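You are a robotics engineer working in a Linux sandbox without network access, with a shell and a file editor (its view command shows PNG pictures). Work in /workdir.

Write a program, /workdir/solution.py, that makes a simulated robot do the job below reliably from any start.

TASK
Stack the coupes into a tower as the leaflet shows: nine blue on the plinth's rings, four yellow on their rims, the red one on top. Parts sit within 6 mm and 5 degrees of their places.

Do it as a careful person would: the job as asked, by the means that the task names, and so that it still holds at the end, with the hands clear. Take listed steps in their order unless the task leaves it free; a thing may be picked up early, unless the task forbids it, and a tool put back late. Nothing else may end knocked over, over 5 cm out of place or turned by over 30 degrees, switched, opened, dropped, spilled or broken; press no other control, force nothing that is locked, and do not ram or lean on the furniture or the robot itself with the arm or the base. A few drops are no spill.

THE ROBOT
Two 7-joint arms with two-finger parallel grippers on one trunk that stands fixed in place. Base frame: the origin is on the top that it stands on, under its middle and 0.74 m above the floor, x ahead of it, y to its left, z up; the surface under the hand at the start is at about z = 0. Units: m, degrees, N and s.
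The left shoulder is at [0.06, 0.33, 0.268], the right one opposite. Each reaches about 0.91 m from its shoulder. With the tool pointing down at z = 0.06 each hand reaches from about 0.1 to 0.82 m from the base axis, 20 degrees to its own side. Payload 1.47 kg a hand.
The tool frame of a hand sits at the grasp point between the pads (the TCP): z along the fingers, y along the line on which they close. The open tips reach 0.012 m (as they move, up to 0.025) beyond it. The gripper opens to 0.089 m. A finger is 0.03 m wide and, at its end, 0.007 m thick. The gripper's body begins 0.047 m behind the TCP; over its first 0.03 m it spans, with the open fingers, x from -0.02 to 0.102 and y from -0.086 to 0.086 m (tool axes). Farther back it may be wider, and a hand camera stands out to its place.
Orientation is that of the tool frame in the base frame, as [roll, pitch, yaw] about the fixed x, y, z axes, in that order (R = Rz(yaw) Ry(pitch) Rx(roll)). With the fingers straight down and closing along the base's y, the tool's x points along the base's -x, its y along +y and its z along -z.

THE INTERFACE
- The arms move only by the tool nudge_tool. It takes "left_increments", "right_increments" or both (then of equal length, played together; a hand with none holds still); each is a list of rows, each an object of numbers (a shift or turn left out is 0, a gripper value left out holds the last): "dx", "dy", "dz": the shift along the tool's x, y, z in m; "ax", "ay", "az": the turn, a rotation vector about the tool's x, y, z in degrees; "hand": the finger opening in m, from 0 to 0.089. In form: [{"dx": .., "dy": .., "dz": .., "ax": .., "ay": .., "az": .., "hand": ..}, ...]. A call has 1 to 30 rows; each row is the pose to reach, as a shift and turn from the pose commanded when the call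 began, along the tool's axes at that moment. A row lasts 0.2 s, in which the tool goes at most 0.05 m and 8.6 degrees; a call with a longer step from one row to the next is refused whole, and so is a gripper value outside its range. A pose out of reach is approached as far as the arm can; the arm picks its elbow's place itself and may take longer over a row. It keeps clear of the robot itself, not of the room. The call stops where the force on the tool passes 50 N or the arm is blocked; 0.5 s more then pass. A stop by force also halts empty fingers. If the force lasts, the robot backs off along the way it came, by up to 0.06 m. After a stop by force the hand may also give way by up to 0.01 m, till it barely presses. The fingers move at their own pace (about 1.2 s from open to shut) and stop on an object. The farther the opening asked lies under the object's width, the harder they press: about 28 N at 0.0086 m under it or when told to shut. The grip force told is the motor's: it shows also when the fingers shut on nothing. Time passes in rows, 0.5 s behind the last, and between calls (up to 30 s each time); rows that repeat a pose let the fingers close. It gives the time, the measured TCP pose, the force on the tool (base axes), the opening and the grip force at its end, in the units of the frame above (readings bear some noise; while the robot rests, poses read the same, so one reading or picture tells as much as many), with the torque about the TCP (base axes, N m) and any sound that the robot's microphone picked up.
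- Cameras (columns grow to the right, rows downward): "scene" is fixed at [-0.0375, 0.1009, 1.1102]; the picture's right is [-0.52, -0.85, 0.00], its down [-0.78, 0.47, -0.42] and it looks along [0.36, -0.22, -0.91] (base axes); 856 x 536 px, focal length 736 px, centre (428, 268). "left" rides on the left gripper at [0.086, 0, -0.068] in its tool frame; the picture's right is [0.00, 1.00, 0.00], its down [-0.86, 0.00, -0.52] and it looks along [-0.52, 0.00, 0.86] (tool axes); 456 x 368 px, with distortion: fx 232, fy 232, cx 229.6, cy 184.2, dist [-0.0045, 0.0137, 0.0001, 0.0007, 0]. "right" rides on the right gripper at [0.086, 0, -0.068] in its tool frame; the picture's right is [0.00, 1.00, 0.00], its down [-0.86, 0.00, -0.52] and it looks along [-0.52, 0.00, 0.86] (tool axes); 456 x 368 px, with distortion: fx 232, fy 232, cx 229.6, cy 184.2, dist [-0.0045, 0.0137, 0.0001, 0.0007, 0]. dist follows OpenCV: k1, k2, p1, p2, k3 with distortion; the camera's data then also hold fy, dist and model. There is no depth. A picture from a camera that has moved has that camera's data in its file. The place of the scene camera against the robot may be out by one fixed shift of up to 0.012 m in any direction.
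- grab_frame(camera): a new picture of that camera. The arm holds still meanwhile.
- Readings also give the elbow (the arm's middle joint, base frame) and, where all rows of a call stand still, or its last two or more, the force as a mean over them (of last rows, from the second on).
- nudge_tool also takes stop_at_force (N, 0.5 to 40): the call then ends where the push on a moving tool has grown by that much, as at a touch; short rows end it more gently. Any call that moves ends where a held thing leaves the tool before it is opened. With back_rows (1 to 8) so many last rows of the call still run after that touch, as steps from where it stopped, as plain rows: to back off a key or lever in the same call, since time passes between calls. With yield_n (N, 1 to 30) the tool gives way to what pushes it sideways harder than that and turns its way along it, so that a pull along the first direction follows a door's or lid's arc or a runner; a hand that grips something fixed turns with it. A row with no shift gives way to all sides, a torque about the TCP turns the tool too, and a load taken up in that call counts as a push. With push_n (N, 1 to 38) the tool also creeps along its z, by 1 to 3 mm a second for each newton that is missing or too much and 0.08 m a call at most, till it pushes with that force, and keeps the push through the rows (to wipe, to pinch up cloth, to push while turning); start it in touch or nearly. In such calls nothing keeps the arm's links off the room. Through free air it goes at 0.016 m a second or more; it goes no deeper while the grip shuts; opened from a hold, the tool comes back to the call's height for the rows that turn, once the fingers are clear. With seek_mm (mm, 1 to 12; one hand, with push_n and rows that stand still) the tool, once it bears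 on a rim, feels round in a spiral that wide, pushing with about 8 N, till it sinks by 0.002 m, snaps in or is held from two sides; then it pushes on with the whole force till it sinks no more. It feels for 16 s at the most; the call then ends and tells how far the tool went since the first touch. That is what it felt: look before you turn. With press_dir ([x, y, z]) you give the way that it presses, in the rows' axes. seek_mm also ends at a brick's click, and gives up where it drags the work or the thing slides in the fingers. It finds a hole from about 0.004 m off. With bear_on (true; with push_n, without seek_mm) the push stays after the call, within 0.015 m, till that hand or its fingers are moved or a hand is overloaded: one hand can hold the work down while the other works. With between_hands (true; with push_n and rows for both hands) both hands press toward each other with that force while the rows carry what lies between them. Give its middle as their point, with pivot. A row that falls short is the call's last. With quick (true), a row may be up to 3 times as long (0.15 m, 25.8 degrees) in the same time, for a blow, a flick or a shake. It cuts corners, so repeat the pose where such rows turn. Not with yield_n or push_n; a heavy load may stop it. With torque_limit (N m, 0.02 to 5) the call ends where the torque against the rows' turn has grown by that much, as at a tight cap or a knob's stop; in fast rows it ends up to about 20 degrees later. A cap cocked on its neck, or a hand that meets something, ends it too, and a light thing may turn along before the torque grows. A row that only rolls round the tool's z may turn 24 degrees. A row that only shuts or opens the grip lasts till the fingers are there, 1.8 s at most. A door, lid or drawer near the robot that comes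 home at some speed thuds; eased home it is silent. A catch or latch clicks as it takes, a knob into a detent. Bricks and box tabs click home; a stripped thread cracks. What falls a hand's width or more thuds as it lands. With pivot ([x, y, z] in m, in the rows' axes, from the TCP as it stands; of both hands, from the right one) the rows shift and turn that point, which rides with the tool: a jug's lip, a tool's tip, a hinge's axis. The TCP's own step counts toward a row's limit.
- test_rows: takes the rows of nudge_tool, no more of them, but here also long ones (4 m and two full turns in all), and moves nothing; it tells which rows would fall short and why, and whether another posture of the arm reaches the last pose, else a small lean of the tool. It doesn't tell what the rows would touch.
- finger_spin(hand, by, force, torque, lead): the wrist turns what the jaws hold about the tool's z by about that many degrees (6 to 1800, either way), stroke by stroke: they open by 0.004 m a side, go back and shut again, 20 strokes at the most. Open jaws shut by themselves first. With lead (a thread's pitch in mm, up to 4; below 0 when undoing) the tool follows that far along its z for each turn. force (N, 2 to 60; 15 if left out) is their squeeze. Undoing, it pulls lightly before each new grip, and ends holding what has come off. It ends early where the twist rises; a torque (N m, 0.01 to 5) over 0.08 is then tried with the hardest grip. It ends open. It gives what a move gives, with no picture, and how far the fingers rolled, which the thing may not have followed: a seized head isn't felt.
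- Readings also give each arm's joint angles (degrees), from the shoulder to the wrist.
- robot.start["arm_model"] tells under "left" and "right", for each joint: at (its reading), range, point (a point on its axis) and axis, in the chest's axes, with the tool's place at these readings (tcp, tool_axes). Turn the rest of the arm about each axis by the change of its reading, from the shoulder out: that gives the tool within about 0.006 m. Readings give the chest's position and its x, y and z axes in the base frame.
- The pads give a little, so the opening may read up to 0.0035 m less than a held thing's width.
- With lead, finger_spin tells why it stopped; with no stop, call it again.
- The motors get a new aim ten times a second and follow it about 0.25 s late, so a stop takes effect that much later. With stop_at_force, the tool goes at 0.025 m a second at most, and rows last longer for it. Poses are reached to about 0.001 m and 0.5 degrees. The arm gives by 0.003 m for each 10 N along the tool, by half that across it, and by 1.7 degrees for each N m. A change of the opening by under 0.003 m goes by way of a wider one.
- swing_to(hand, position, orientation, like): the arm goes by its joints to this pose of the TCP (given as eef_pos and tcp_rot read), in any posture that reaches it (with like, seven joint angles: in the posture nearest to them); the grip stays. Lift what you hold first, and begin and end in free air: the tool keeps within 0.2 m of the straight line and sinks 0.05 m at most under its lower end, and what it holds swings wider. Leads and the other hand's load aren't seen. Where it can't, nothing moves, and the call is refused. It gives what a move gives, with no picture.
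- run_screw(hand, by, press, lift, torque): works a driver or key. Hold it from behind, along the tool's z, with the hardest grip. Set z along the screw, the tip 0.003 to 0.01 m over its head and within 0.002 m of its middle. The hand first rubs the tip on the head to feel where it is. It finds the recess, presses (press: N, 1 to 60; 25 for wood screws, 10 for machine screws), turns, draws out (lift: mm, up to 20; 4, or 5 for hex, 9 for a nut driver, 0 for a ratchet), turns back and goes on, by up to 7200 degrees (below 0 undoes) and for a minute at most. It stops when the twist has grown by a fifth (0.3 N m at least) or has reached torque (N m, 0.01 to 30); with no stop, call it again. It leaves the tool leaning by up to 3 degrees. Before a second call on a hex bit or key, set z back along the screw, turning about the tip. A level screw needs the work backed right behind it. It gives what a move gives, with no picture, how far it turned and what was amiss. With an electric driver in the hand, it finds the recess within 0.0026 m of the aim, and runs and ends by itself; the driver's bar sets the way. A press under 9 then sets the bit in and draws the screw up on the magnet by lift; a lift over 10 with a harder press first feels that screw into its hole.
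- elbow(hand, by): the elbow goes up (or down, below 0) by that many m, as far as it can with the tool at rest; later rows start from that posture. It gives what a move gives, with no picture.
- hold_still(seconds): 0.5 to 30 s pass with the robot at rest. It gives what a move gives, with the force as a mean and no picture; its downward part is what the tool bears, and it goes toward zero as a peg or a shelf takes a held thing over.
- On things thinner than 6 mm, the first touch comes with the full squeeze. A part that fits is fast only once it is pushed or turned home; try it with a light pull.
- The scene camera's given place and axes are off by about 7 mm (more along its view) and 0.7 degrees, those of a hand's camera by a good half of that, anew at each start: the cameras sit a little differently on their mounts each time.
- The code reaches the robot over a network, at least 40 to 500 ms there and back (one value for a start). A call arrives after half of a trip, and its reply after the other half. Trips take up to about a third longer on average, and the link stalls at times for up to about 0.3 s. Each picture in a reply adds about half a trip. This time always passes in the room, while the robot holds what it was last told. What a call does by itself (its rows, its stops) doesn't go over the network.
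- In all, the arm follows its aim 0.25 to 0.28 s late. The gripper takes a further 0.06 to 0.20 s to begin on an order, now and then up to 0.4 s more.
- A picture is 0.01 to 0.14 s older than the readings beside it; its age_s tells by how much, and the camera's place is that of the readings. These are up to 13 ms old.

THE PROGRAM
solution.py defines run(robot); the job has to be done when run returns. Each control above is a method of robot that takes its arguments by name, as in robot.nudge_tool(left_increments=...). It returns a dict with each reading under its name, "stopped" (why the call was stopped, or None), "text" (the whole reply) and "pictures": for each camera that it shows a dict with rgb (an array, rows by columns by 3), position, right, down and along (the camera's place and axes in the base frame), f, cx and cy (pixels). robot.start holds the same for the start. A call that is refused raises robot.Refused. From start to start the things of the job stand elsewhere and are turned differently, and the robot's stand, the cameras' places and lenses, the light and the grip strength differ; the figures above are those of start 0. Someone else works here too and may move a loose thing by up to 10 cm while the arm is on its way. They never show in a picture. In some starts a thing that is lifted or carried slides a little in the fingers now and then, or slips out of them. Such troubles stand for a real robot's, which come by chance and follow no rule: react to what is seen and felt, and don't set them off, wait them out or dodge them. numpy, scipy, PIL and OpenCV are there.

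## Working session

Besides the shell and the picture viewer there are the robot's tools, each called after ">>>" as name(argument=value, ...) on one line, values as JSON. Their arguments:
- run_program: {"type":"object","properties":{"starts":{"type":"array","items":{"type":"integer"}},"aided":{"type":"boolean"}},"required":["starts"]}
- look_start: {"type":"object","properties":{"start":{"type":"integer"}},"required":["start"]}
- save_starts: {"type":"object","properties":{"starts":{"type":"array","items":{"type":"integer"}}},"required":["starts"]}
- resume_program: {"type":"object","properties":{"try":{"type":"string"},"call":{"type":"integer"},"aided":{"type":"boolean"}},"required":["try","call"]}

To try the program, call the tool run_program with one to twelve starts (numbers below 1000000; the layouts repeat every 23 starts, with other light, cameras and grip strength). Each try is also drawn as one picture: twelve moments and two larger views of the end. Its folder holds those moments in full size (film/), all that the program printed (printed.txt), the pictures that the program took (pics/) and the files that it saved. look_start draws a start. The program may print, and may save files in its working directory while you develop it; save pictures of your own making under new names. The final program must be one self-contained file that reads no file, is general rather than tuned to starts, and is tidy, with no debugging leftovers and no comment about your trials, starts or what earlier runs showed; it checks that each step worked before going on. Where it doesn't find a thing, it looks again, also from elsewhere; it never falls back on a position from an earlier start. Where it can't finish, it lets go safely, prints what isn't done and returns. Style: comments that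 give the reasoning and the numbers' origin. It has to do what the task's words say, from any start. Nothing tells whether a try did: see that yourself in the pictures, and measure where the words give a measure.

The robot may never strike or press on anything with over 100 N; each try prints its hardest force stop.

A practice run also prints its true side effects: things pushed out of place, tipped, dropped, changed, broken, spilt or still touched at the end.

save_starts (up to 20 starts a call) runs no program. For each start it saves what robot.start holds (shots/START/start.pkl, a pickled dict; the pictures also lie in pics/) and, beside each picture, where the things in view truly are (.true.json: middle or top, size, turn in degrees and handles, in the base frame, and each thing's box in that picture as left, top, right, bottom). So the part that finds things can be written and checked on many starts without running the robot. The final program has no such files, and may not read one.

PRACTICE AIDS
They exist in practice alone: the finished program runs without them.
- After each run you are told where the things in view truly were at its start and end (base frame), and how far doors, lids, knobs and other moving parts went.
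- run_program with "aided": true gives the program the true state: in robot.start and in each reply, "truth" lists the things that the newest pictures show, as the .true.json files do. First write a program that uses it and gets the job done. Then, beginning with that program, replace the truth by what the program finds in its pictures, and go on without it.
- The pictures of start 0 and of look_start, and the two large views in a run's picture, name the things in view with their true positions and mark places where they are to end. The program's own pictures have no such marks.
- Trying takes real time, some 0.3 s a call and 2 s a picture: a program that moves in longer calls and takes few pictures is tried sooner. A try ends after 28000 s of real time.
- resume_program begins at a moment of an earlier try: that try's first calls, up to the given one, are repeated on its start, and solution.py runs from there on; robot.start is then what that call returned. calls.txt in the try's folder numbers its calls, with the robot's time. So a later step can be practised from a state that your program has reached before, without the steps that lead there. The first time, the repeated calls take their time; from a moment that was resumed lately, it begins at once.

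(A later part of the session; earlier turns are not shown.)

```bash
cd /workdir/dev; cat p1_vision.py
```

```text
"""Stack fourteen coupes into the leaflet's tower: 3 x 3 blue, 2 x 2 yellow, one red.

The plinth's rings calibrate the hand cameras, which then find the coupes. Each coupe is
gripped round its bowl from above, measured in the hand, set down by touch and looked at
again. Lengths are in m, angles in degrees, and places in the base frame.
"""
import copy
from collections import namedtuple
from contextlib import suppress
from itertools import islice, product

import cv2
import numpy as np
from scipy import ndimage
from scipy.optimize import least_squares
from scipy.sparse import coo_matrix
from scipy.sparse.csgraph import dijkstra
from scipy.spatial import KDTree
from scipy.spatial.distance import cdist
from scipy.spatial.transform import Rotation

# ---------------------------------------------------------------- the things' measures

# A coupe as circles (radius, height over its sole), fitted to the edge of its colour in
# calibrated pictures. That edge lies up to 1 mm inside the true one.
HEIGHT, BOWL_RADIUS, FOOT_RADIUS = 0.078, 0.028, 0.024
BOWL = ((0.0278, HEIGHT), (0.0268, 0.064), (0.0250, 0.056), (0.0205, 0.049), (0.0105, 0.041))
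FOOT = ((0.0235, 0.0), (0.0233, 0.0025))
STEM = ((0.004, 0.003), (0.004, 0.041))

# The plinth: a square slate with 3 x 3 gold rings, measured in calibrated pictures.
PLINTH_TOP, PLINTH_HALF, PITCH, RING_RADIUS = 0.012, 0.105, 0.062, 0.0256
RINGS = np.array([(i, j) for i in (-1, 0, 1) for j in (-1, 0, 1)], float)

# The table's half width. The leaflet stands within 0.06 of its middle.
TABLE_HALF = 0.63

# The leaflet leans back at 60 degrees. Its print, in 2 cm cells from dark (#) to white (.),
# serves to find it: it is an obstacle, and the coupes drawn on it must not count.
LEAFLET_SLOPE, LEAFLET_CELL = 60.0, 0.02
LEAFLET = (
    ".+++++++++...........",
    "...++..++............",
    "......++.....+.......",
    ".........++......+...",
    "..+#+...+###+...++...",
    ".+####+.+###....+++..",
    ".+###+..+++++..++++..",
    "....+....+++....++...",
    ".....................",
    "..........+....+++++.",
    ".........+++..+#####.",
    "...+.....##++.+#####.",
    "...++...+###+.+#####.",
    "..+++...+###+.+#####.",
    "..........+....+++++.",
)

# Weights of white-balanced R, G, B that sum to zero, so that any grey gives 0, and that
# give 0 or less for the two other colours. Over the pixel's brightness, a coupe gives 0.12
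# to 0.4 and the room less than 0.04.
CHROMA = {"blue": (-0.5, -0.5, 1.0), "yellow": (0.0, 1.0, -1.0), "red": (1.0, -1.5, 0.5)}
TINT_NONE, TINT_FULL = 0.04, 0.10


def unit(angle):
    """The horizontal unit vector(s) with this heading."""
    return np.stack([np.cos(np.radians(angle)), np.sin(np.radians(angle))], -1)


def heading(vector):
    return np.degrees(np.arctan2(vector[1], vector[0]))


def wrap(angle):
    return (angle + 180.0) % 360.0 - 180.0


def turned(points, angle):
    """Plane points turned about the origin."""
    return np.asarray(points) @ np.array([unit(angle), unit(angle + 90.0)])


def at_height(points, z):
    points = np.asarray(points, float)
    return np.concatenate([points, np.full(points.shape[:-1] + (1,), z)], -1)


def circles(profile, count):
    around = unit(np.arange(count) * 360.0 / count)
    return np.concatenate([at_height(radius * around, z) for radius, z in profile])


def disc_kernel(radius, cell):
    reach = int(radius / cell)
    y, x = np.mgrid[-reach:reach + 1, -reach:reach + 1] * cell
    kernel = (np.hypot(x, y) <= radius).astype(np.float32)
    return kernel / kernel.sum()


def table_grid(cell):
    """Points [row, column, xy] over all of the table that the arms can reach."""
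    return np.stack(np.meshgrid(np.arange(-0.16, 0.80, cell), np.arange(-0.86, 0.86, cell),
                                indexing="ij"), -1)


# ---------------------------------------------------------------- pictures

def white_of(rgb):
    """A camera's colour cast: the median of its brighter greys, which the table dominates."""
    pixels = rgb.reshape(-1, 3).astype(np.float32)
    top = pixels.max(1)
    greys = pixels[(top - pixels.min(1) < 0.4 * top) & (top < 250)]
    return np.median(greys[greys.sum(1) >= np.percentile(greys.sum(1), 60)], 0)


class View:
    """A white-balanced picture, its camera's geometry, and the robot as balls (x, y, z, radius)."""

    def __init__(self, camera, picture, white, mount, robot):
        self.camera, self.robot = camera, robot
        self.given = (np.array(picture["position"], float),
                      np.array([picture[axis] for axis in ("right", "down", "along")], float))
        self.focal = np.array([picture["f"], picture.get("fy", picture["f"])])
        self.centre = np.array([picture["cx"], picture["cy"]])
        self.dist = np.array(picture.get("dist", np.zeros(5)), float)
        rgb = picture["rgb"].astype(np.float32) / white
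        self.grey = rgb.mean(2)
        self.chroma = {colour: rgb @ np.float32(weights) for colour, weights in CHROMA.items()}
        # The 0.25 keeps the grain of black things from counting as colour.
        self.tint = {colour: np.clip((chroma / (3 * self.grey + 0.25) - TINT_NONE)
                                     / (TINT_FULL - TINT_NONE), 0, 1)
                     for colour, chroma in self.chroma.items()}
        self.clear = np.ones(self.grey.shape, np.float32)
        self.remount(mount)

    def remount(self, mount):
        """Correct the given pose by a shift and a rotation vector in the camera's axes."""
        position, axes = self.given
        self.position = position + mount[:3] @ axes
        self.axes = Rotation.from_rotvec(mount[3:]).as_matrix() @ axes

    def project(self, points):
        q = (points - self.position) @ self.axes.T
        depth = np.maximum(q[..., 2], 1e-3)
        x, y = (np.clip(q[..., i] / depth, -3, 3) for i in (0, 1))
        k1, k2, p1, p2, k3 = self.dist
        r2 = x * x + y * y
        radial = 1 + r2 * (k1 + r2 * (k2 + r2 * k3))
        bent = np.stack([x * radial + 2 * p1 * x * y + p2 * (r2 + 2 * x * x),
                         y * radial + 2 * p2 * x * y + p1 * (r2 + 2 * y * y)], -1)
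        return bent * self.focal + self.centre

    def on_plane(self, pixels, z):
        """Where the rays through these pixels meet the level plane at z."""
        flat = cv2.undistortPoints(((pixels - self.centre) / self.focal).reshape(-1, 1, 2),
                                   np.eye(3), self.dist).reshape(-1, 2)
        rays = at_height(flat, 1.0) @ self.axes
        return (self.position + rays * ((z - self.position[2]) / rays[:, 2:]))[:, :2]

    @staticmethod
    def sample(image, pixels):
        return ndimage.map_coordinates(image, [pixels[..., 1], pixels[..., 0]], order=1)

    def shows(self, points):
        """Which points are in the picture, not masked and not behind the robot."""
        rays, balls, radii = points - self.position, self.robot[:, :3] - self.position, self.robot[:, 3] + 0.015
        outside = np.linalg.norm(balls, axis=1) > radii
        lengths, dots = (rays ** 2).sum(-1, keepdims=True), rays @ balls.T
        nearest = np.clip(dots / lengths, 0, 1)
        hidden = (balls ** 2).sum(1) - 2 * nearest * dots + nearest ** 2 * lengths < radii ** 2
        return (self.sample(self.clear, self.project(points)) > 0.99) & ~(hidden & outside).any(-1)

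    def silhouette(self, parts):
        """The pixels covered by convex parts, each given by its corner points."""
        mask = np.zeros(self.grey.shape, np.uint8)
        for part in parts:
            part = part[(part - self.position) @ self.axes[2] > 0.005]
            if len(part) < 3:
                continue
            hull = cv2.convexHull(np.round(self.project(part) * 4).astype(np.int32))
            cv2.fillConvexPoly(mask, hull, 1, shift=2)
        return mask > 0

    def without(self, parts):
        """A copy in which nothing is read where these parts are seen."""
        view = copy.copy(self)
        view.clear = self.clear * ~self.silhouette(parts)
        return view


# ---------------------------------------------------------------- plinth and calibration
# A plinth is [x, y, heading] of its middle ring.

def on_plinth(plinth, cells):
    return plinth[:2] + turned(PITCH * np.asarray(cells), plinth[2])


def search_plinth(view):
    """The best fit of nine bright rings on dark ground in one view: (contrast, plinth)."""
    cell = 0.002
    grid = table_grid(cell)
    grey = view.sample(view.grey, view.project(at_height(grid, PLINTH_TOP)))
    ground = cv2.morphologyEx(grey, cv2.MORPH_OPEN, np.ones((7, 7), np.uint8))
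    lines = np.minimum((grey - ground) / (ground + 0.1), 0.5) * (ground < 0.6)
    y, x = np.mgrid[-16:17, -16:17] * cell
    ring = np.exp(-0.5 * ((np.hypot(x, y) - RING_RADIUS) / cell) ** 2)
    inside = np.hypot(x, y) < RING_RADIUS - 0.008
    response = cv2.filter2D(lines, -1, (ring / ring.sum() - inside / inside.sum()).astype(np.float32))
    best = (0.0, None)
    for angle in range(-45, 45, 2):
        rings = [np.roll(response, -shift, (0, 1))
                 for shift in np.round(turned(RINGS * PITCH, angle) / cell).astype(int)]
        # The weakest ring counts too: six rings alone would also fit one pitch aside.
        score = (np.mean(rings, 0) + np.min(rings, 0)) / 2
        index = np.unravel_index(score.argmax(), score.shape)
        if score[index] > best[0]:
            best = (score[index], np.append(grid[index], angle))
    return best


def ring_pixels(view, plinth, reach):
    """Pixels on the rings' middle lines within reach of where they should be, and their ring."""
    steps = np.linspace(-reach, reach, 41)
    spokes = unit(np.arange(0, 360, 15))[:, None] * (RING_RADIUS + steps)[:, None]
    pixels = view.project(at_height(on_plinth(plinth, RINGS)[:, None, None] + spokes, PLINTH_TOP))
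    grey = view.sample(view.grey, pixels)
    ground, peak = np.percentile(grey, 30, -1), grey.max(-1)
    weight = np.maximum(grey - (ground + peak)[..., None] / 2, 0) + 1e-9
    weight /= weight.sum(-1, keepdims=True)
    middle = weight @ steps
    spread = np.sqrt((weight * (steps - middle[..., None]) ** 2).sum(-1))
    # A ring is one thin line with slate on both sides and no coupe in front.
    good = ((peak > 1.4 * ground + 0.05) & (spread < 0.0011) & (np.abs(middle) < reach - 0.0015)
            & (view.sample(view.clear, pixels).min(-1) > 0.99)
            & (view.sample(np.maximum.reduce(list(view.tint.values())), pixels)[..., [0, -1]].max(-1) < 0.5))
    return (weight[..., None] * pixels).sum(2)[good], np.nonzero(good)[0]


def ring_errors(view, plinth, pixels, rings):
    """How far these pixels lie from their rings, in mm."""
    spokes = view.on_plane(pixels, PLINTH_TOP) - on_plinth(plinth, RINGS)[rings]
    return (np.linalg.norm(spokes, axis=1) - RING_RADIUS) * 1000


def follow_plinth(view, plinth):
    """Refine the plinth's place in one view: (plinth, number of ring points that agree)."""
    agreeing = 0
    for reach in (0.008, 0.005, 0.004):
        found = ring_pixels(view, plinth, reach)
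        if len(found[1]) < 20:
            return plinth, 0
        fit = least_squares(lambda p: ring_errors(view, p, *found), plinth,
                            x_scale=(1e-3, 1e-3, 1.0), loss="soft_l1", f_scale=0.4)
        plinth, agreeing = fit.x, int((np.abs(fit.fun) < 1.0).sum())
    return plinth, agreeing


def calibrate(sightings):
    """Fit the cameras' mounts and the plinth to (view, rough plinth in that view) pairs.

    Turning the wrist between views shows a mount's shift; moving sideways shows its turn.
    Returns the plinth, the mounts by camera and the rings' typical error in mm.
    """
    cameras = sorted({view.camera for view, _ in sightings})
    plinth = sightings[0][1]
    found = [ring_pixels(view, rough, 0.004) for view, rough in sightings]
    # The mounts' stated errors, 4 mm and 0.4 degrees, hold what the views leave open.
    spread = np.tile([0.004] * 3 + [np.radians(0.4)] * 3, len(cameras))

    def errors(values):
        mounts = dict(zip(cameras, values[3:].reshape(-1, 6)))
        parts = [values[3:] / spread]
        for (view, _), points in zip(sightings, found):
            view.remount(mounts[view.camera])
            parts.append(ring_errors(view, values[:3], *points))
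        return np.concatenate(parts)

    fit = least_squares(errors, np.append(plinth, np.zeros(len(spread))), loss="soft_l1", f_scale=0.5,
                        x_scale=np.append((1e-3, 1e-3, 0.1), spread / 4))
    typical = np.median(np.abs(errors(fit.x)))
    return fit.x[:3], dict(zip(cameras, fit.x[3:].reshape(-1, 6))), typical


# ---------------------------------------------------------------- table and leaflet
# A leaflet is [x, y, heading] of the middle of its lower edge; it leans along the heading.

def leaflet_points(leaflet, across, up):
    flat = np.stack([up * np.cos(np.radians(LEAFLET_SLOPE)), across], -1)
    height = up * np.sin(np.radians(LEAFLET_SLOPE))
    return np.concatenate([leaflet[:2] + turned(flat, leaflet[2]), height[..., None]], -1)


def leaflet_sheet(leaflet, cell, margin=0.0):
    """Points all over the sheet, about a cell apart."""
    half, length = len(LEAFLET[0]) * LEAFLET_CELL / 2 + margin, len(LEAFLET) * LEAFLET_CELL + margin
    across, up = np.meshgrid(np.linspace(-half, half, int(2 * half / cell) + 2),
                             np.linspace(0, length, int(length / cell) + 2))
    return leaflet_points(leaflet, across.ravel(), up.ravel())


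def search_leaflet(views):
    """The leaflet whose print correlates best with the views: (correlation, leaflet)."""
    shades = np.array([["#+.".index(mark) for mark in row] for row in LEAFLET], float).ravel()
    row, column = np.indices((len(LEAFLET), len(LEAFLET[0]))).reshape(2, -1)
    across = ((len(LEAFLET[0]) - 1) / 2 - column) * LEAFLET_CELL
    up = (len(LEAFLET) - row) * LEAFLET_CELL
    blurred = [cv2.GaussianBlur(view.grey, (0, 0), view.focal[0] / 100) for view in views]

    def scores(places, angle):
        points = leaflet_points(np.array([0, 0, angle]), across, up) + at_height(places, 0)[:, None]
        total, count = 0.0, 0.0
        for view, grey in zip(views, blurred):
            pixels = view.project(points)
            weight = view.sample(view.clear, pixels)
            seen = weight.sum(1, keepdims=True) + 1e-6
            a, b = (values - (weight * values).sum(1, keepdims=True) / seen
                    for values in (view.sample(grey, pixels), shades))
            sums = [(weight * product).sum(1) for product in (a * b, a * a, b * b)]
            total = total + seen[:, 0] * sums[0] / np.sqrt(sums[1] * sums[2] + 1e-6)
            count = count + seen[:, 0]
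        # A glimpse of a few cells can match anything, so it needs more to score.
        return total / (count + len(shades) / 2)

    best = (0.0, np.array([0.55, 0.0, 0.0]))
    for span, step, angles in (((0.2, 0.5), 0.02, (0,)), ((0.04, 0.04), 0.008, range(-15, 16, 3))):
        offsets = np.meshgrid(*(np.arange(-reach, reach + step / 2, step) for reach in span))
        places = best[1][:2] + np.stack(offsets, -1).reshape(-1, 2)
        for angle in angles:
            score = scores(places, angle)
            if score.max() > best[0]:
                best = (score.max(), np.append(places[score.argmax()], angle))
    return best


def search_table(views, near):
    """The y of the table's middle, by the darker ground beyond both edges: (score, y)."""
    middles = near + np.arange(-0.072, 0.074, 0.004)
    steps, count = 0.0, 0
    for view, side in product(views, (1, -1)):
        strips = [at_height(np.stack(np.meshgrid(np.arange(-0.08, 0.68, 0.008), middles + side * (TABLE_HALF + out)), -1), 0)
                  for out in (-0.012, 0.012)]
        inner, outer = (np.log(view.sample(view.grey, view.project(strip)) + 0.05) for strip in strips)
        shown = view.shows(strips[0]) & view.shows(strips[1])
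        steps, count = steps + (np.clip((inner - outer) / 0.15, 0, 1) * shown).sum(1), count + shown.sum(1)
    score = ndimage.uniform_filter1d(steps / (count + 20), 3)
    return score.max(), middles[score.argmax()]


# ---------------------------------------------------------------- coupes

SHELL = np.concatenate([
    circles([(BOWL_RADIUS, HEIGHT), (BOWL_RADIUS, 0.071), (BOWL_RADIUS, 0.064), (0.026, 0.056), (0.022, 0.049),
             (0.012, 0.041), (FOOT_RADIUS, 0.002)], 36),
    circles([(0.004, z) for z in np.arange(0.006, 0.04, 0.008)], 3)])


class Coupe:
    """A coupe's colour and pose: the middle of its sole, and axes with z toward its rim."""

    def __init__(self, colour, sole, axes=Rotation.identity()):
        self.colour, self.sole, self.axes = colour, np.array(sole, float), axes

    @property
    def axis(self):
        return self.axes.apply([0, 0, 1.0])

    @property
    def tilt(self):
        return np.degrees(np.arccos(np.clip(self.axis[2], -1, 1)))

    @property
    def fallen(self):
        return self.tilt > 8

    @property
    def lying(self):
        """Neither on its foot nor on its rim."""
        return 8 < self.tilt < 172

    def along(self, height):
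        return self.sole + height * self.axis

    def place(self, points):
        return self.sole + self.axes.apply(points)

    def parts(self, count=24, margin=0.0):
        """Bowl, foot and stem, each as the corners of a convex body."""
        return [self.place(circles(np.add(profile, (margin, 0)), count)) for profile in (BOWL, FOOT, STEM)]

    def shell(self):
        """Points all over it, no more than 8 mm apart."""
        return self.place(SHELL)

    def clearance(self, points):
        """The least distance between these points and the cylinder that holds it."""
        local = self.axes.apply(points - self.sole, inverse=True)
        return np.hypot(np.maximum(np.hypot(local[:, 0], local[:, 1]) - BOWL_RADIUS, 0),
                        np.maximum(np.abs(local[:, 2] - HEIGHT / 2) - HEIGHT / 2 + 0.004, 0)).min()

    def moved(self, change):
        """Shifted by change[:3], and tipped about its own x and y through its bowl's middle."""
        axes = self.axes * Rotation.from_rotvec([change[3], change[4], 0], degrees=True)
        pivot = HEIGHT - 0.01
        return Coupe(self.colour, self.along(pivot) + change[:3] - axes.apply([0, 0, pivot]), axes)


def bodies(coupes, margin=0.0):
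    """The convex parts of all these coupes."""
    return [part for coupe in coupes for part in coupe.parts(margin=margin)]


OUTWARD = unit(np.arange(0, 360, 7.5))


def outline_edges(view, coupe, reach):
    """Match the model's outline to colour edges up to reach (m) away.

    Returns model points, outward picture normals, the edges' places along the normals and
    their weights, and the number of outline points that are in plain view.
    """
    bowl, foot = circles(BOWL, 96), circles(FOOT, 96)
    pixels = [view.project(coupe.place(part)) for part in (bowl, foot)]
    extents = [part @ OUTWARD.T for part in pixels]
    picks = [extent.argmax(0) for extent in extents]
    points = np.concatenate([bowl[picks[0]], foot[picks[1]]])
    starts = np.concatenate([pixels[0][picks[0]], pixels[1][picks[1]]])
    normals = np.concatenate([OUTWARD, OUTWARD])
    # Where bowl and foot overlap, neither is outline.
    shown = np.concatenate([(extents[i][picks[i]] - extents[1 - i].max(0)).max(1) > 2 for i in (0, 1)])
    shown &= view.sample(view.clear, starts) > 0.99

    span = int(max(2 * reach * view.focal[0] / np.linalg.norm(coupe.along(0.05) - view.position), 4))
    steps = np.arange(-span - 8, span + 9) / 2
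    rays = starts[:, None] + steps[:, None] * normals[:, None]
    tint = view.sample(view.tint[coupe.colour], rays)
    fall = -ndimage.gaussian_filter1d(view.sample(view.chroma[coupe.colour], rays), 1.5, order=1)
    inside = ndimage.maximum_filter1d(tint, 5)[:, 3:-13]
    outside = ndimage.uniform_filter1d(tint, 3)[:, 14:-2]
    clear = ndimage.minimum_filter1d(view.sample(view.clear, rays), 13)[:, 8:-8] > 0.99
    peak = (fall == ndimage.maximum_filter1d(fall, 3))[:, 8:-8]
    edge = fall[:, 8:-8] * (peak & (inside > 0.6) & (outside < 0.4) & clear)
    best = (edge * (1 - 0.5 * np.abs(steps[8:-8]) / steps[-9])).argmax(1)
    index = np.arange(len(best))
    left, top, right = (fall[index, best + 8 + i] for i in (-1, 0, 1))
    good = shown & (edge[index, best] > 0.008)
    fine = (left - right) / np.minimum(2 * (left - 2 * top + right), -1e-9)
    places = (starts * normals).sum(1) + steps[best + 8] + fine / 2
    # Rim and foot have crisp edges; reflections wash the colour out of the bowl's flank.
    weights = np.where((points[:, 2] < 0.01) | (points[:, 2] > HEIGHT - 0.001), 1.0, 0.25)
    return points[good], normals[good], places[good], weights[good], int(shown.sum())


def fit_coupe(views, coupe, freedom, reaches=(0.008, 0.004, 0.002)):
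    """Fit a coupe's outline in the views: (coupe, share of its visible outline that agrees).

    freedom holds, row by row, the changes (as Coupe.moved takes them) that are to be expected.
    """
    freedom = np.asarray(freedom, float)
    amounts, share = np.zeros(len(freedom)), 0.0
    for reach in reaches:
        edges = [outline_edges(view, coupe.moved(amounts @ freedom), reach) for view in views]
        weights = np.concatenate([edge[3] for edge in edges])
        if len(weights) < 10:
            return coupe, 0.0

        def errors(values):
            trial = coupe.moved(values @ freedom)
            gaps = [(view.project(trial.place(points)) * normals).sum(1) - places
                    for view, (points, normals, places, _, _) in zip(views, edges) if len(points)]
            return np.append(np.concatenate(gaps) * weights, 0.5 * values)

        fit = least_squares(errors, amounts, loss="soft_l1", f_scale=0.3, xtol=1e-3, ftol=1e-3)
        amounts = fit.x
        share = (np.abs(fit.fun[:len(weights)]) < 0.8).sum() / max(sum(edge[4] for edge in edges), 30)
    return coupe.moved(amounts @ freedom), share


STANDING = ((0.02, 0, 0, 0, 0), (0, 0.02, 0, 0, 0))
ANYHOW = np.diag((0.02, 0.02, 0.02, 20, 20))


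def coverage(view, coupe):
    """(share of the coupe's visible silhouette that has its colour, share that is visible)."""
    points = coupe.place(circles(((0.02, 0.072), (0.011, 0.06), (0.017, 0.002)), 16))
    shown = view.shows(points)
    return view.sample(view.tint[coupe.colour], view.project(points[shown])).sum() / max(shown.sum(), 1), shown.mean()


def standing_coupes(view, z=0.0):
    """All coupes in a view that stand at height z, each with its share of agreeing outline.

    Seen from anywhere, such a coupe's colour covers a disc at the rim's height and one at
    the foot's, one right over the other.
    """
    cell = 0.004
    grid = table_grid(cell)
    levels = [(view.project(at_height(grid, z + height)), disc_kernel(radius, cell))
              for radius, height in ((0.026, 0.074), (0.022, 0.002))]
    found = []
    for colour, tint in view.tint.items():
        score = np.minimum(*(cv2.filter2D(view.sample(tint * view.clear, pixels), -1, kernel)
                             for pixels, kernel in levels))
        for _ in range(30):
            index = np.unravel_index(score.argmax(), score.shape)
            if score[index] < 0.6:
                break
            coupe, share = fit_coupe([view], Coupe(colour, at_height(grid[index], z)), STANDING)
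            score[np.linalg.norm(grid - grid[index], axis=-1) < 0.03] = 0
            found.append((coupe, share))
    return found


def bowl_places(views, colour):
    """Places, the likeliest first, where rays through thick patches of a colour cross."""
    grid = table_grid(0.006).reshape(-1, 2)
    points = np.concatenate([at_height(grid, z) for z in np.arange(0.016, 0.24, 0.008)])
    score, backers = np.zeros(len(points)), np.zeros(len(points))
    for view in views:
        # What is masked may hide more of a bowl, so it doesn't make a patch thinner.
        patches = cv2.medianBlur(np.uint8((view.tint[colour] > 0.5) | (view.clear < 0.5)), 3)
        pixels = view.project(points)
        seen = view.sample(view.clear, pixels) > 0.5
        thickness = (view.sample(cv2.distanceTransform(patches, cv2.DIST_L2, 3), pixels)
                     * ((points - view.position) @ view.axes[2]) / view.focal[0])
        score += seen * (np.minimum(thickness, BOWL_RADIUS) - 0.006)
        backers += seen & (thickness > 0.010)
    score[backers < 2] = 0
    while score.max() > 0.012:
        place = points[score.argmax()]
        score[np.linalg.norm(points - place, axis=1) < 0.03] = 0
        yield place


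def explained(views, coupe):
    """The coloured less the uncoloured area under a coupe's silhouettes, in bowls."""
    total = 0.0
    for view in views:
        under = view.silhouette(coupe.parts(12))
        scale = (np.linalg.norm(coupe.along(0.05) - view.position) / view.focal[0] / BOWL_RADIUS) ** 2 / np.pi
        total += scale * ((2 * view.tint[coupe.colour][under] - 1) * view.clear[under]).sum()
    return total


def stray_coupe(views, colour):
    """The coupe, in any attitude, that best explains the views' patches of a colour, or None."""
    attitudes = [Rotation.from_euler("yz", (tilt, angle), degrees=True) for tilt in (0, 30, 60, 87, 115, 145, 180)
                 for angle in np.linspace(0, 360, int(16 * np.sin(np.radians(tilt))) + 1, endpoint=False)]
    fits = []
    for place in islice(bowl_places(views, colour), 3):
        trials = [Coupe(colour, place - axes.apply([0, 0, 0.06]), axes) for axes in attitudes]
        for trial in sorted(trials, key=lambda trial: -explained(views, trial))[:4]:
            coupe, share = fit_coupe(views, trial, ANYHOW, reaches=(0.014, 0.01, 0.006, 0.004, 0.002))
            if share > 0.5 and coupe.shell()[:, 2].min() > -0.006:
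                fits.append((explained(views, coupe) * share, coupe))
    if fits: dbg("  stray fits", [(round(g, 2), c.along(0.06).round(3), round(c.tilt)) for g, c in fits])  #D
    gain, coupe = max(fits, key=lambda fit: fit[0], default=(0.0, None))
    return coupe if gain > 0.6 else None
```

```bash
cd /workdir/dev; cat p2_arm.py
```

```text
# ---------------------------------------------------------------- the robot's shape
# A tool pose is [x, y, z, roll, pitch, yaw] as the robot reads it, with roll near 180 and the
# yaw (the heading of the camera's side) not wrapped. A pitch above 0 lowers the camera.
# A ball is [x, y, z, radius].

# Open, the fingers clear a bowl by 7 mm and its neighbours in the tower by 6 mm. Shut is far
# enough under a bowl's width for the full grip force.
OPEN, SHUT = 0.070, 0.040

# The links, measured to about 0.01 by aiming one hand at the other arm with test_rows. Each
# runs between two marks on the chain floor (0), shoulder, upper arm's end, elbow, forearm's
# start, wrist, last motor, flange, TCP (8), and lies inward of it along a joint's axis.
LINKS = (  # from, to, joint, inward, radius
    (0.15, 1.00, 1, 0.000, 0.065), (1.00, 1.36, 1, 0.076, 0.064), (1.30, 1.75, 3, 0.015, 0.058),
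    (1.82, 3.00, 3, 0.028, 0.062), (3.00, 4.25, 3, -0.065, 0.058), (4.00, 4.50, 3, 0.000, 0.058),
    (4.70, 5.00, 5, -0.045, 0.055), (5.00, 6.80, 5, 0.000, 0.057), (7.20, 7.70, 5, 0.000, 0.105))
BEADS = np.array([(mark, *link[2:]) for link in LINKS for mark in np.linspace(*link[:2], 4)])
TRUNK, SWINGING, WRIST = slice(0, 8), slice(4, 32), slice(24, 32)

# The camera pole between the arms, measured the same way; it leans back.
POLE = np.array([(0, 0, 0, 0.056), (0, 0, 0.07, 0.038)]
                + [(0.03 - 0.31 * z, 0, z, 0.038) for z in np.arange(0.11, 0.7, 0.04)])


def axes_of(pose):
    return Rotation.from_euler("xyz", pose[3:], degrees=True)


def shifted(pose, by):
    return pose + np.pad(by, (0, 6 - len(by)))


def raised(pose, by):
    return shifted(pose, (0, 0, by))


def backed(pose, z):
    """The pose drawn back along its fingers, but at 45 degrees or steeper, to the height z."""
    fingers = axes_of(pose).apply([0, 0, 1.0])
    sideways = fingers[:2] / max(-fingers[2], np.linalg.norm(fingers[:2]))
    return shifted(pose, np.append(-sideways, 1) * (z - pose[2]))


def hand_boxes(gap):
    """[box, (low, high), xyz] in tool axes: fingers, their links, housing and camera."""
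    # The tips swing on an arc: 0.012 beyond the TCP when open, 0.025 when shut.
    pad, tip = gap / 2, 0.012 + 0.013 * np.sqrt(max(1 - (gap / 0.089) ** 2, 0))
    return np.array([
        [(-0.015, pad, tip - 0.042), (0.015, pad + 0.012, tip)],
        [(-0.015, -pad - 0.012, tip - 0.042), (0.015, -pad, tip)],
        [(-0.020, pad, -0.09), (0.020, pad + 0.042, tip - 0.042)],
        [(-0.020, -pad - 0.042, -0.09), (0.020, -pad, tip - 0.042)],
        [(-0.020, -0.040, -0.09), (0.020, 0.040, -0.047)],
        [(-0.040, -0.065, -0.15), (0.040, 0.065, -0.077)],
        [(0.040, -0.022, -0.15), (0.104, 0.022, -0.047)]])


def hand_corners(pose, gap=OPEN):
    """[box, corner, xyz] in the base frame."""
    picks = np.indices((2, 2, 2)).reshape(3, -1).T
    return pose[:3] + hand_boxes(gap)[:, picks, np.arange(3)] @ axes_of(pose).as_matrix().T


def hand_depth(pose):
    """How far the hand reaches under its TCP."""
    return pose[2] - hand_corners(pose)[..., 2].min()


def clearance(pose, things, boxes=hand_boxes(OPEN)):
    """The least distance, up to 0.05, between the open hand and these points or balls."""
    local, radii = (things[:, :3] - pose[:3]) @ axes_of(pose).as_matrix(), things[:, 3:].sum(1)
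    near = (np.abs(local - (0.03, 0, -0.065)) < np.add.outer(radii, (0.125, 0.14, 0.14))).all(1)
    outside = np.maximum(np.maximum(boxes[:, 0] - local[near, None], local[near, None] - boxes[:, 1]), 0)
    return (np.linalg.norm(outside, axis=-1) - radii[near, None]).min(initial=0.05)


def carried(coupe, start, goal):
    """Where a coupe in the hand gets to when the tool goes from one pose to another."""
    turn = axes_of(goal) * axes_of(start).inv()
    return Coupe(coupe.colour, goal[:3] + turn.apply(coupe.sole - start[:3]), turn * coupe.axes)


def between(balls, things):
    """The least distance between balls and other balls or points."""
    return (cdist(balls[:, :3], things[:, :3]) - balls[:, 3:] - things[:, 3:].sum(1)).min(initial=1.0)


# ---------------------------------------------------------------- paths

def eased(poses, step):
    """Row poses along a path, a step or 8.3 degrees (8.6 may be) apart at most, with gentler
    first and last rows so that the arm settles."""
    change = np.diff(poses, axis=0)
    rows = np.maximum(np.linalg.norm(change[:, :3], axis=1) / step, np.abs(change[:, 3:]).sum(1) / 8.3)
    along = np.append(0, np.cumsum(rows + 1e-6))
    speeds = np.ones(int(np.ceil(along[-1] + 1.6)))
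    speeds[0] *= 0.5
    speeds[-2:] *= (0.65, 0.25)
    marks = np.cumsum(speeds) / speeds.sum() * along[-1]
    return np.stack([np.interp(marks, along, column) for column in poses.T], 1)


def rows_of(start, legs, step=0.04):
    """The row poses of each leg, which is a pose or a run of poses."""
    runs = []
    for leg in legs:
        runs.append(eased(np.vstack([start, leg]), step))
        start = runs[-1][-1]
    return runs


def route(start, goal, keep_off):
    """A smooth way over the table that shuns (points, radius, weight) zones where it can."""
    cell = 0.015
    grid = table_grid(cell)
    cost = np.ones(grid.shape[:2])
    for points, radius, weight in keep_off:
        if len(points):
            cost += weight * np.maximum(1 - KDTree(np.asarray(points)[:, :2]).query(grid)[0] / radius, 0)
    node = np.arange(cost.size).reshape(cost.shape)
    here = node[2:-2, 2:-2].ravel()
    hops = [(i, j) for i in range(-2, 3) for j in range(-2, 3) if np.gcd(i, j) == 1]
    there = np.concatenate([here + i * cost.shape[1] + j for i, j in hops])
    lengths = np.repeat([np.hypot(*hop) for hop in hops], len(here))
    here = np.tile(here, len(hops))
    graph = coo_matrix((lengths * (cost.flat[here] + cost.flat[there]), (here, there)), (cost.size,) * 2)
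    first, last = (np.linalg.norm(grid[2:-2, 2:-2] - end[:2], axis=-1).argmin() for end in (start, goal))
    first, last = node[2:-2, 2:-2].flat[first], node[2:-2, 2:-2].flat[last]
    before = dijkstra(graph.tocsr(), indices=first, return_predecessors=True)[1]
    nodes = [last]
    while nodes[-1] != first:
        nodes.append(before[nodes[-1]])
    way = np.vstack([start[:2], grid.reshape(-1, 2)[nodes[-2:0:-1]], goal[:2]])
    for _ in range(4):
        way[1:-1] = (way[:-2] + 2 * way[1:-1] + way[2:]) / 4
    return way


# ---------------------------------------------------------------- an arm

class Trouble(Exception):
    """A step did not work as meant, and the scene must be looked at again."""


class Arm:
    """One arm: its model, its commanded pose, its latest readings and its moves."""

    def __init__(self, robot, side):
        self.robot, self.side, self.reading = robot, side, robot.start
        self.model = {name: np.array(values) for name, values in robot.start["arm_model"][side].items()}
        self.joints = np.vstack([self.model["point"], self.model["tcp"]]) + robot.start["chest position"]
        self.base = self.joints[0, :2]
        self.outward = np.sign(self.base[1])
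        # The last joint reads about the tool's yaw less the arm's own heading (the right
        # arm is mirrored), which tells on what side of its end stop the wrist is.
        self.pose = self.pose_at(self.read("eef_pos"), self.outward * self.angles[6])
        self.pose = self.measured()
        self.load = None

    def read(self, name):
        return self.reading[f"{self.side}_{name}"]

    @property
    def angles(self):
        return np.array(self.read("joint angles"))

    @property
    def holding(self):
        """Told to shut, empty fingers go to SHUT; round a bowl they stay well over that."""
        return self.read("grip_force") > 8 and self.read("finger_gap") > SHUT + 0.004

    @property
    def held(self):
        """The coupe in the hand, where it is now. The load is that coupe in the tool's frame."""
        return self.load and carried(self.load, np.zeros(6), self.pose)

    @held.setter
    def held(self, coupe):
        self.load = coupe and carried(coupe, self.pose, np.zeros(6))

    def measured(self):
        pose = np.concatenate([self.read("eef_pos"), self.read("tcp_rot")])
        pose[3:] = self.pose[3:] + wrap(pose[3:] - self.pose[3:])
        return pose

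    def reach(self, place):
        return np.linalg.norm(np.asarray(place)[..., :2] - self.base, axis=-1)

    def bearing(self, place):
        return heading((np.asarray(place)[..., :2] - self.base).T)

    def pose_at(self, place, twist=0.0, pitch=0.0):
        """The tool pointing down at a place. With no twist the camera is on the far side."""
        return np.array([*place, 180.0, pitch, self.bearing(place) + twist])

    def twist(self, pose):
        return pose[5] - self.bearing(pose)

    # ------------------------------------------------------------ the model

    def skeleton(self, angles):
        """The joints' points (the TCP last) and axes, and the tool's axes, at these angles."""
        turn, points, axes = np.eye(3), [self.joints[0]], []
        for axis, change, link in zip(self.model["axis"], np.radians(angles - self.model["at"]),
                                      np.diff(self.joints, axis=0)):
            axes.append(turn @ axis)
            turn = turn @ cv2.Rodrigues(change * axis)[0]
            points.append(points[-1] + turn @ link)
        return np.array(points), np.array(axes), turn @ self.model["tool_axes"].T

    def bulk(self, angles):
        """The balls that hold the arm and its hand."""
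        points, axes, _ = self.skeleton(angles)
        forearm, motor = (points[i] + axes[i] * ((points[i - 1] - points[i]) @ axes[i]) for i in (4, 6))
        chain = np.array([points[0] * (1, 1, 0), *points[1:4], forearm, points[4], motor, *points[6:]])
        middles = np.maximum(1 - np.abs(BEADS[:, :1] - np.arange(len(chain))), 0) @ chain
        return np.hstack([middles - self.outward * BEADS[:, 2:3] * axes[BEADS[:, 1].astype(int)], BEADS[:, 3:]])

    def slack(self, angles):
        """How far the joints are from their nearest end stop."""
        return min((angles - self.model["range"][:, 0]).min(), (self.model["range"][:, 1] - angles).min())

    def solve(self, pose, angles, swivel=None):
        """The joint angles for a pose, or None; swivel holds the third joint at that angle.

        The least change of the angles, which this finds, is also the robot's choice as long
        as that keeps it clear of itself: the elbows agree to about 5 mm.
        """
        goal, free = axes_of(pose).as_matrix(), (np.arange(7) != 2) | (swivel is None)
        if swivel is not None:
            angles = angles + (swivel - angles[2]) * np.array([-1, 0, 1, 0, 0, 0, 0])
        for _ in range(15):
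            points, axes, tool = self.skeleton(angles)
            error = np.append(pose[:3] - points[-1], 0.3 * cv2.Rodrigues(goal @ tool.T)[0])
            if np.abs(error).max() < 0.001:
                return angles
            jacobian = np.hstack([np.cross(axes, points[-1] - points[:-1]), 0.3 * axes]).T * free
            step = np.degrees(jacobian.T @ np.linalg.solve(jacobian @ jacobian.T + 1e-5 * np.eye(6), error))
            angles = angles + step / max(np.abs(step).max() / 25, 1)
        return None

    def posture(self, pose, swivel=0.0):
        """The angles for a pose with the elbow on top, or None."""
        guess = np.array([-self.outward * self.bearing(pose), -10, 0, 130, 0, 60, self.outward * self.twist(pose)])
        return self.solve(pose, guess, swivel)

    # ------------------------------------------------------------ moves

    def rows(self, poses):
        back, turn, rows = axes_of(self.pose).inv(), np.zeros(3), []
        for pose in poses:
            # Past half a turn, the rotation vector must go on growing and not flip.
            short = (back * axes_of(pose)).as_rotvec(degrees=True)
            turn = min(short, short * (1 - 360 / (np.linalg.norm(short) + 1e-9)), key=lambda v: np.linalg.norm(v - turn))
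            rows.append(dict(zip(("dx", "dy", "dz", "ax", "ay", "az"),
                                 back.apply(pose[:3] - self.pose[:3]).tolist() + turn.tolist())))
        return rows

    def can_follow(self, legs):
        """Ask the robot whether the arm gets along these legs, clear of the robot itself."""
        runs = rows_of(self.pose, legs)
        # It takes 30 rows: thin each leg evenly but keep its end.
        stride = int(np.ceil(sum(map(len, runs)) / (30 - len(runs))))
        rows = self.rows(np.vstack([poses[::-stride][::-1] for poses in runs]))
        reply = self.robot.test_rows(**{f"{self.side}_increments": rows})
        if "every row is in reach" not in reply["text"]: dbg("   TEST_ROWS:", reply["text"][:200])  #D
        return "every row is in reach" in reply["text"]

    def settle(self, reading, pose):
        """Take in the reply to a move to this pose; returns why the arm isn't there, or None."""
        self.reading, self.pose = reading, np.array(pose)
        error = self.measured() - self.pose
        short = np.abs(error[:3]).max() > 0.006 or np.abs(error[3:]).max() > 3
        stopped = reading["stopped"] or ("it fell short" if short else None)
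        # Rows count from the commanded pose, which only the noisy readings tell: trust them
        # fully after a stop, otherwise just enough to keep from drifting.
        self.pose += error * (1.0 if stopped else 0.2)
        return stopped

    def send(self, poses, gap=None, **options):
        """Run one call through these poses; returns why it stopped early, or None."""
        rows = self.rows(poses)
        if gap is not None:
            rows[0]["hand"] = gap
        stopped = self.settle(self.robot.nudge_tool(**{f"{self.side}_increments": rows}, **options), poses[-1])
        if self.load and not self.holding:
            raise Trouble(f"the {self.load.colour} coupe slipped out")
        return stopped

    def move(self, *legs, step=0.04, gap=None):
        """Go along each leg, easing to rest between legs."""
        calls = []
        for poses in rows_of(self.pose, legs, step):
            if calls and len(calls[-1]) + len(poses) <= 30:
                calls[-1] = np.vstack([calls[-1], poses])
            else:
                calls += [poses[i:i + 30] for i in range(0, len(poses), 30)]
        for poses in calls:
            stopped = self.send(poses, gap)
            gap = None
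            if stopped:
                raise Trouble(f"the {self.side} arm stopped: {stopped}")

    def feel_to(self, pose, force, fine=0.0):
        """Go straight to a pose unless something is touched; the last `fine` m go at 5 mm/s."""
        # A row goes 4.5 mm, about as far as a guarded move gets in its time, or turns 4.5 degrees.
        length = max(np.linalg.norm(pose[:3] - self.pose[:3]), np.abs(pose[3:] - self.pose[3:]).sum() / 1000, 1e-9)
        fine = min(fine, length)
        marks = np.append(np.linspace(0, length - fine, int((length - fine) / 0.0045) + 2)[1:],
                          np.linspace(length - fine, length, int(fine / 0.001) + 1)[1:])
        poses = [self.pose + (pose - self.pose) * mark / length for mark in marks]
        return any(self.send(poses[i:i + 30], stop_at_force=force) for i in range(0, len(poses), 30))

    def set_gap(self, gap):
        self.send([self.pose], gap)
        return self.read("finger_gap")

    def let_go(self):
        self.load = None
        self.set_gap(OPEN)

    def swivel_to(self, swivel):
        """Swing the elbow round the resting tool, in steps so short that the tool hardly strays."""
        for step in np.linspace(self.angles[2], swivel, int((abs(swivel - self.angles[2]) + 26) / 30) + 1)[1:]:
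            angles = self.solve(self.pose, self.angles, step)
            if angles is None:
                raise Trouble(f"the {self.side} elbow can't swing round")
            stopped = self.settle(self.robot.swing_to(hand=self.side, position=self.pose[:3].tolist(), like=angles.tolist(),
                                                      orientation=wrap(self.pose[3:]).tolist()), self.pose)
            if stopped:
                raise Trouble(f"the {self.side} elbow stopped: {stopped}")
```

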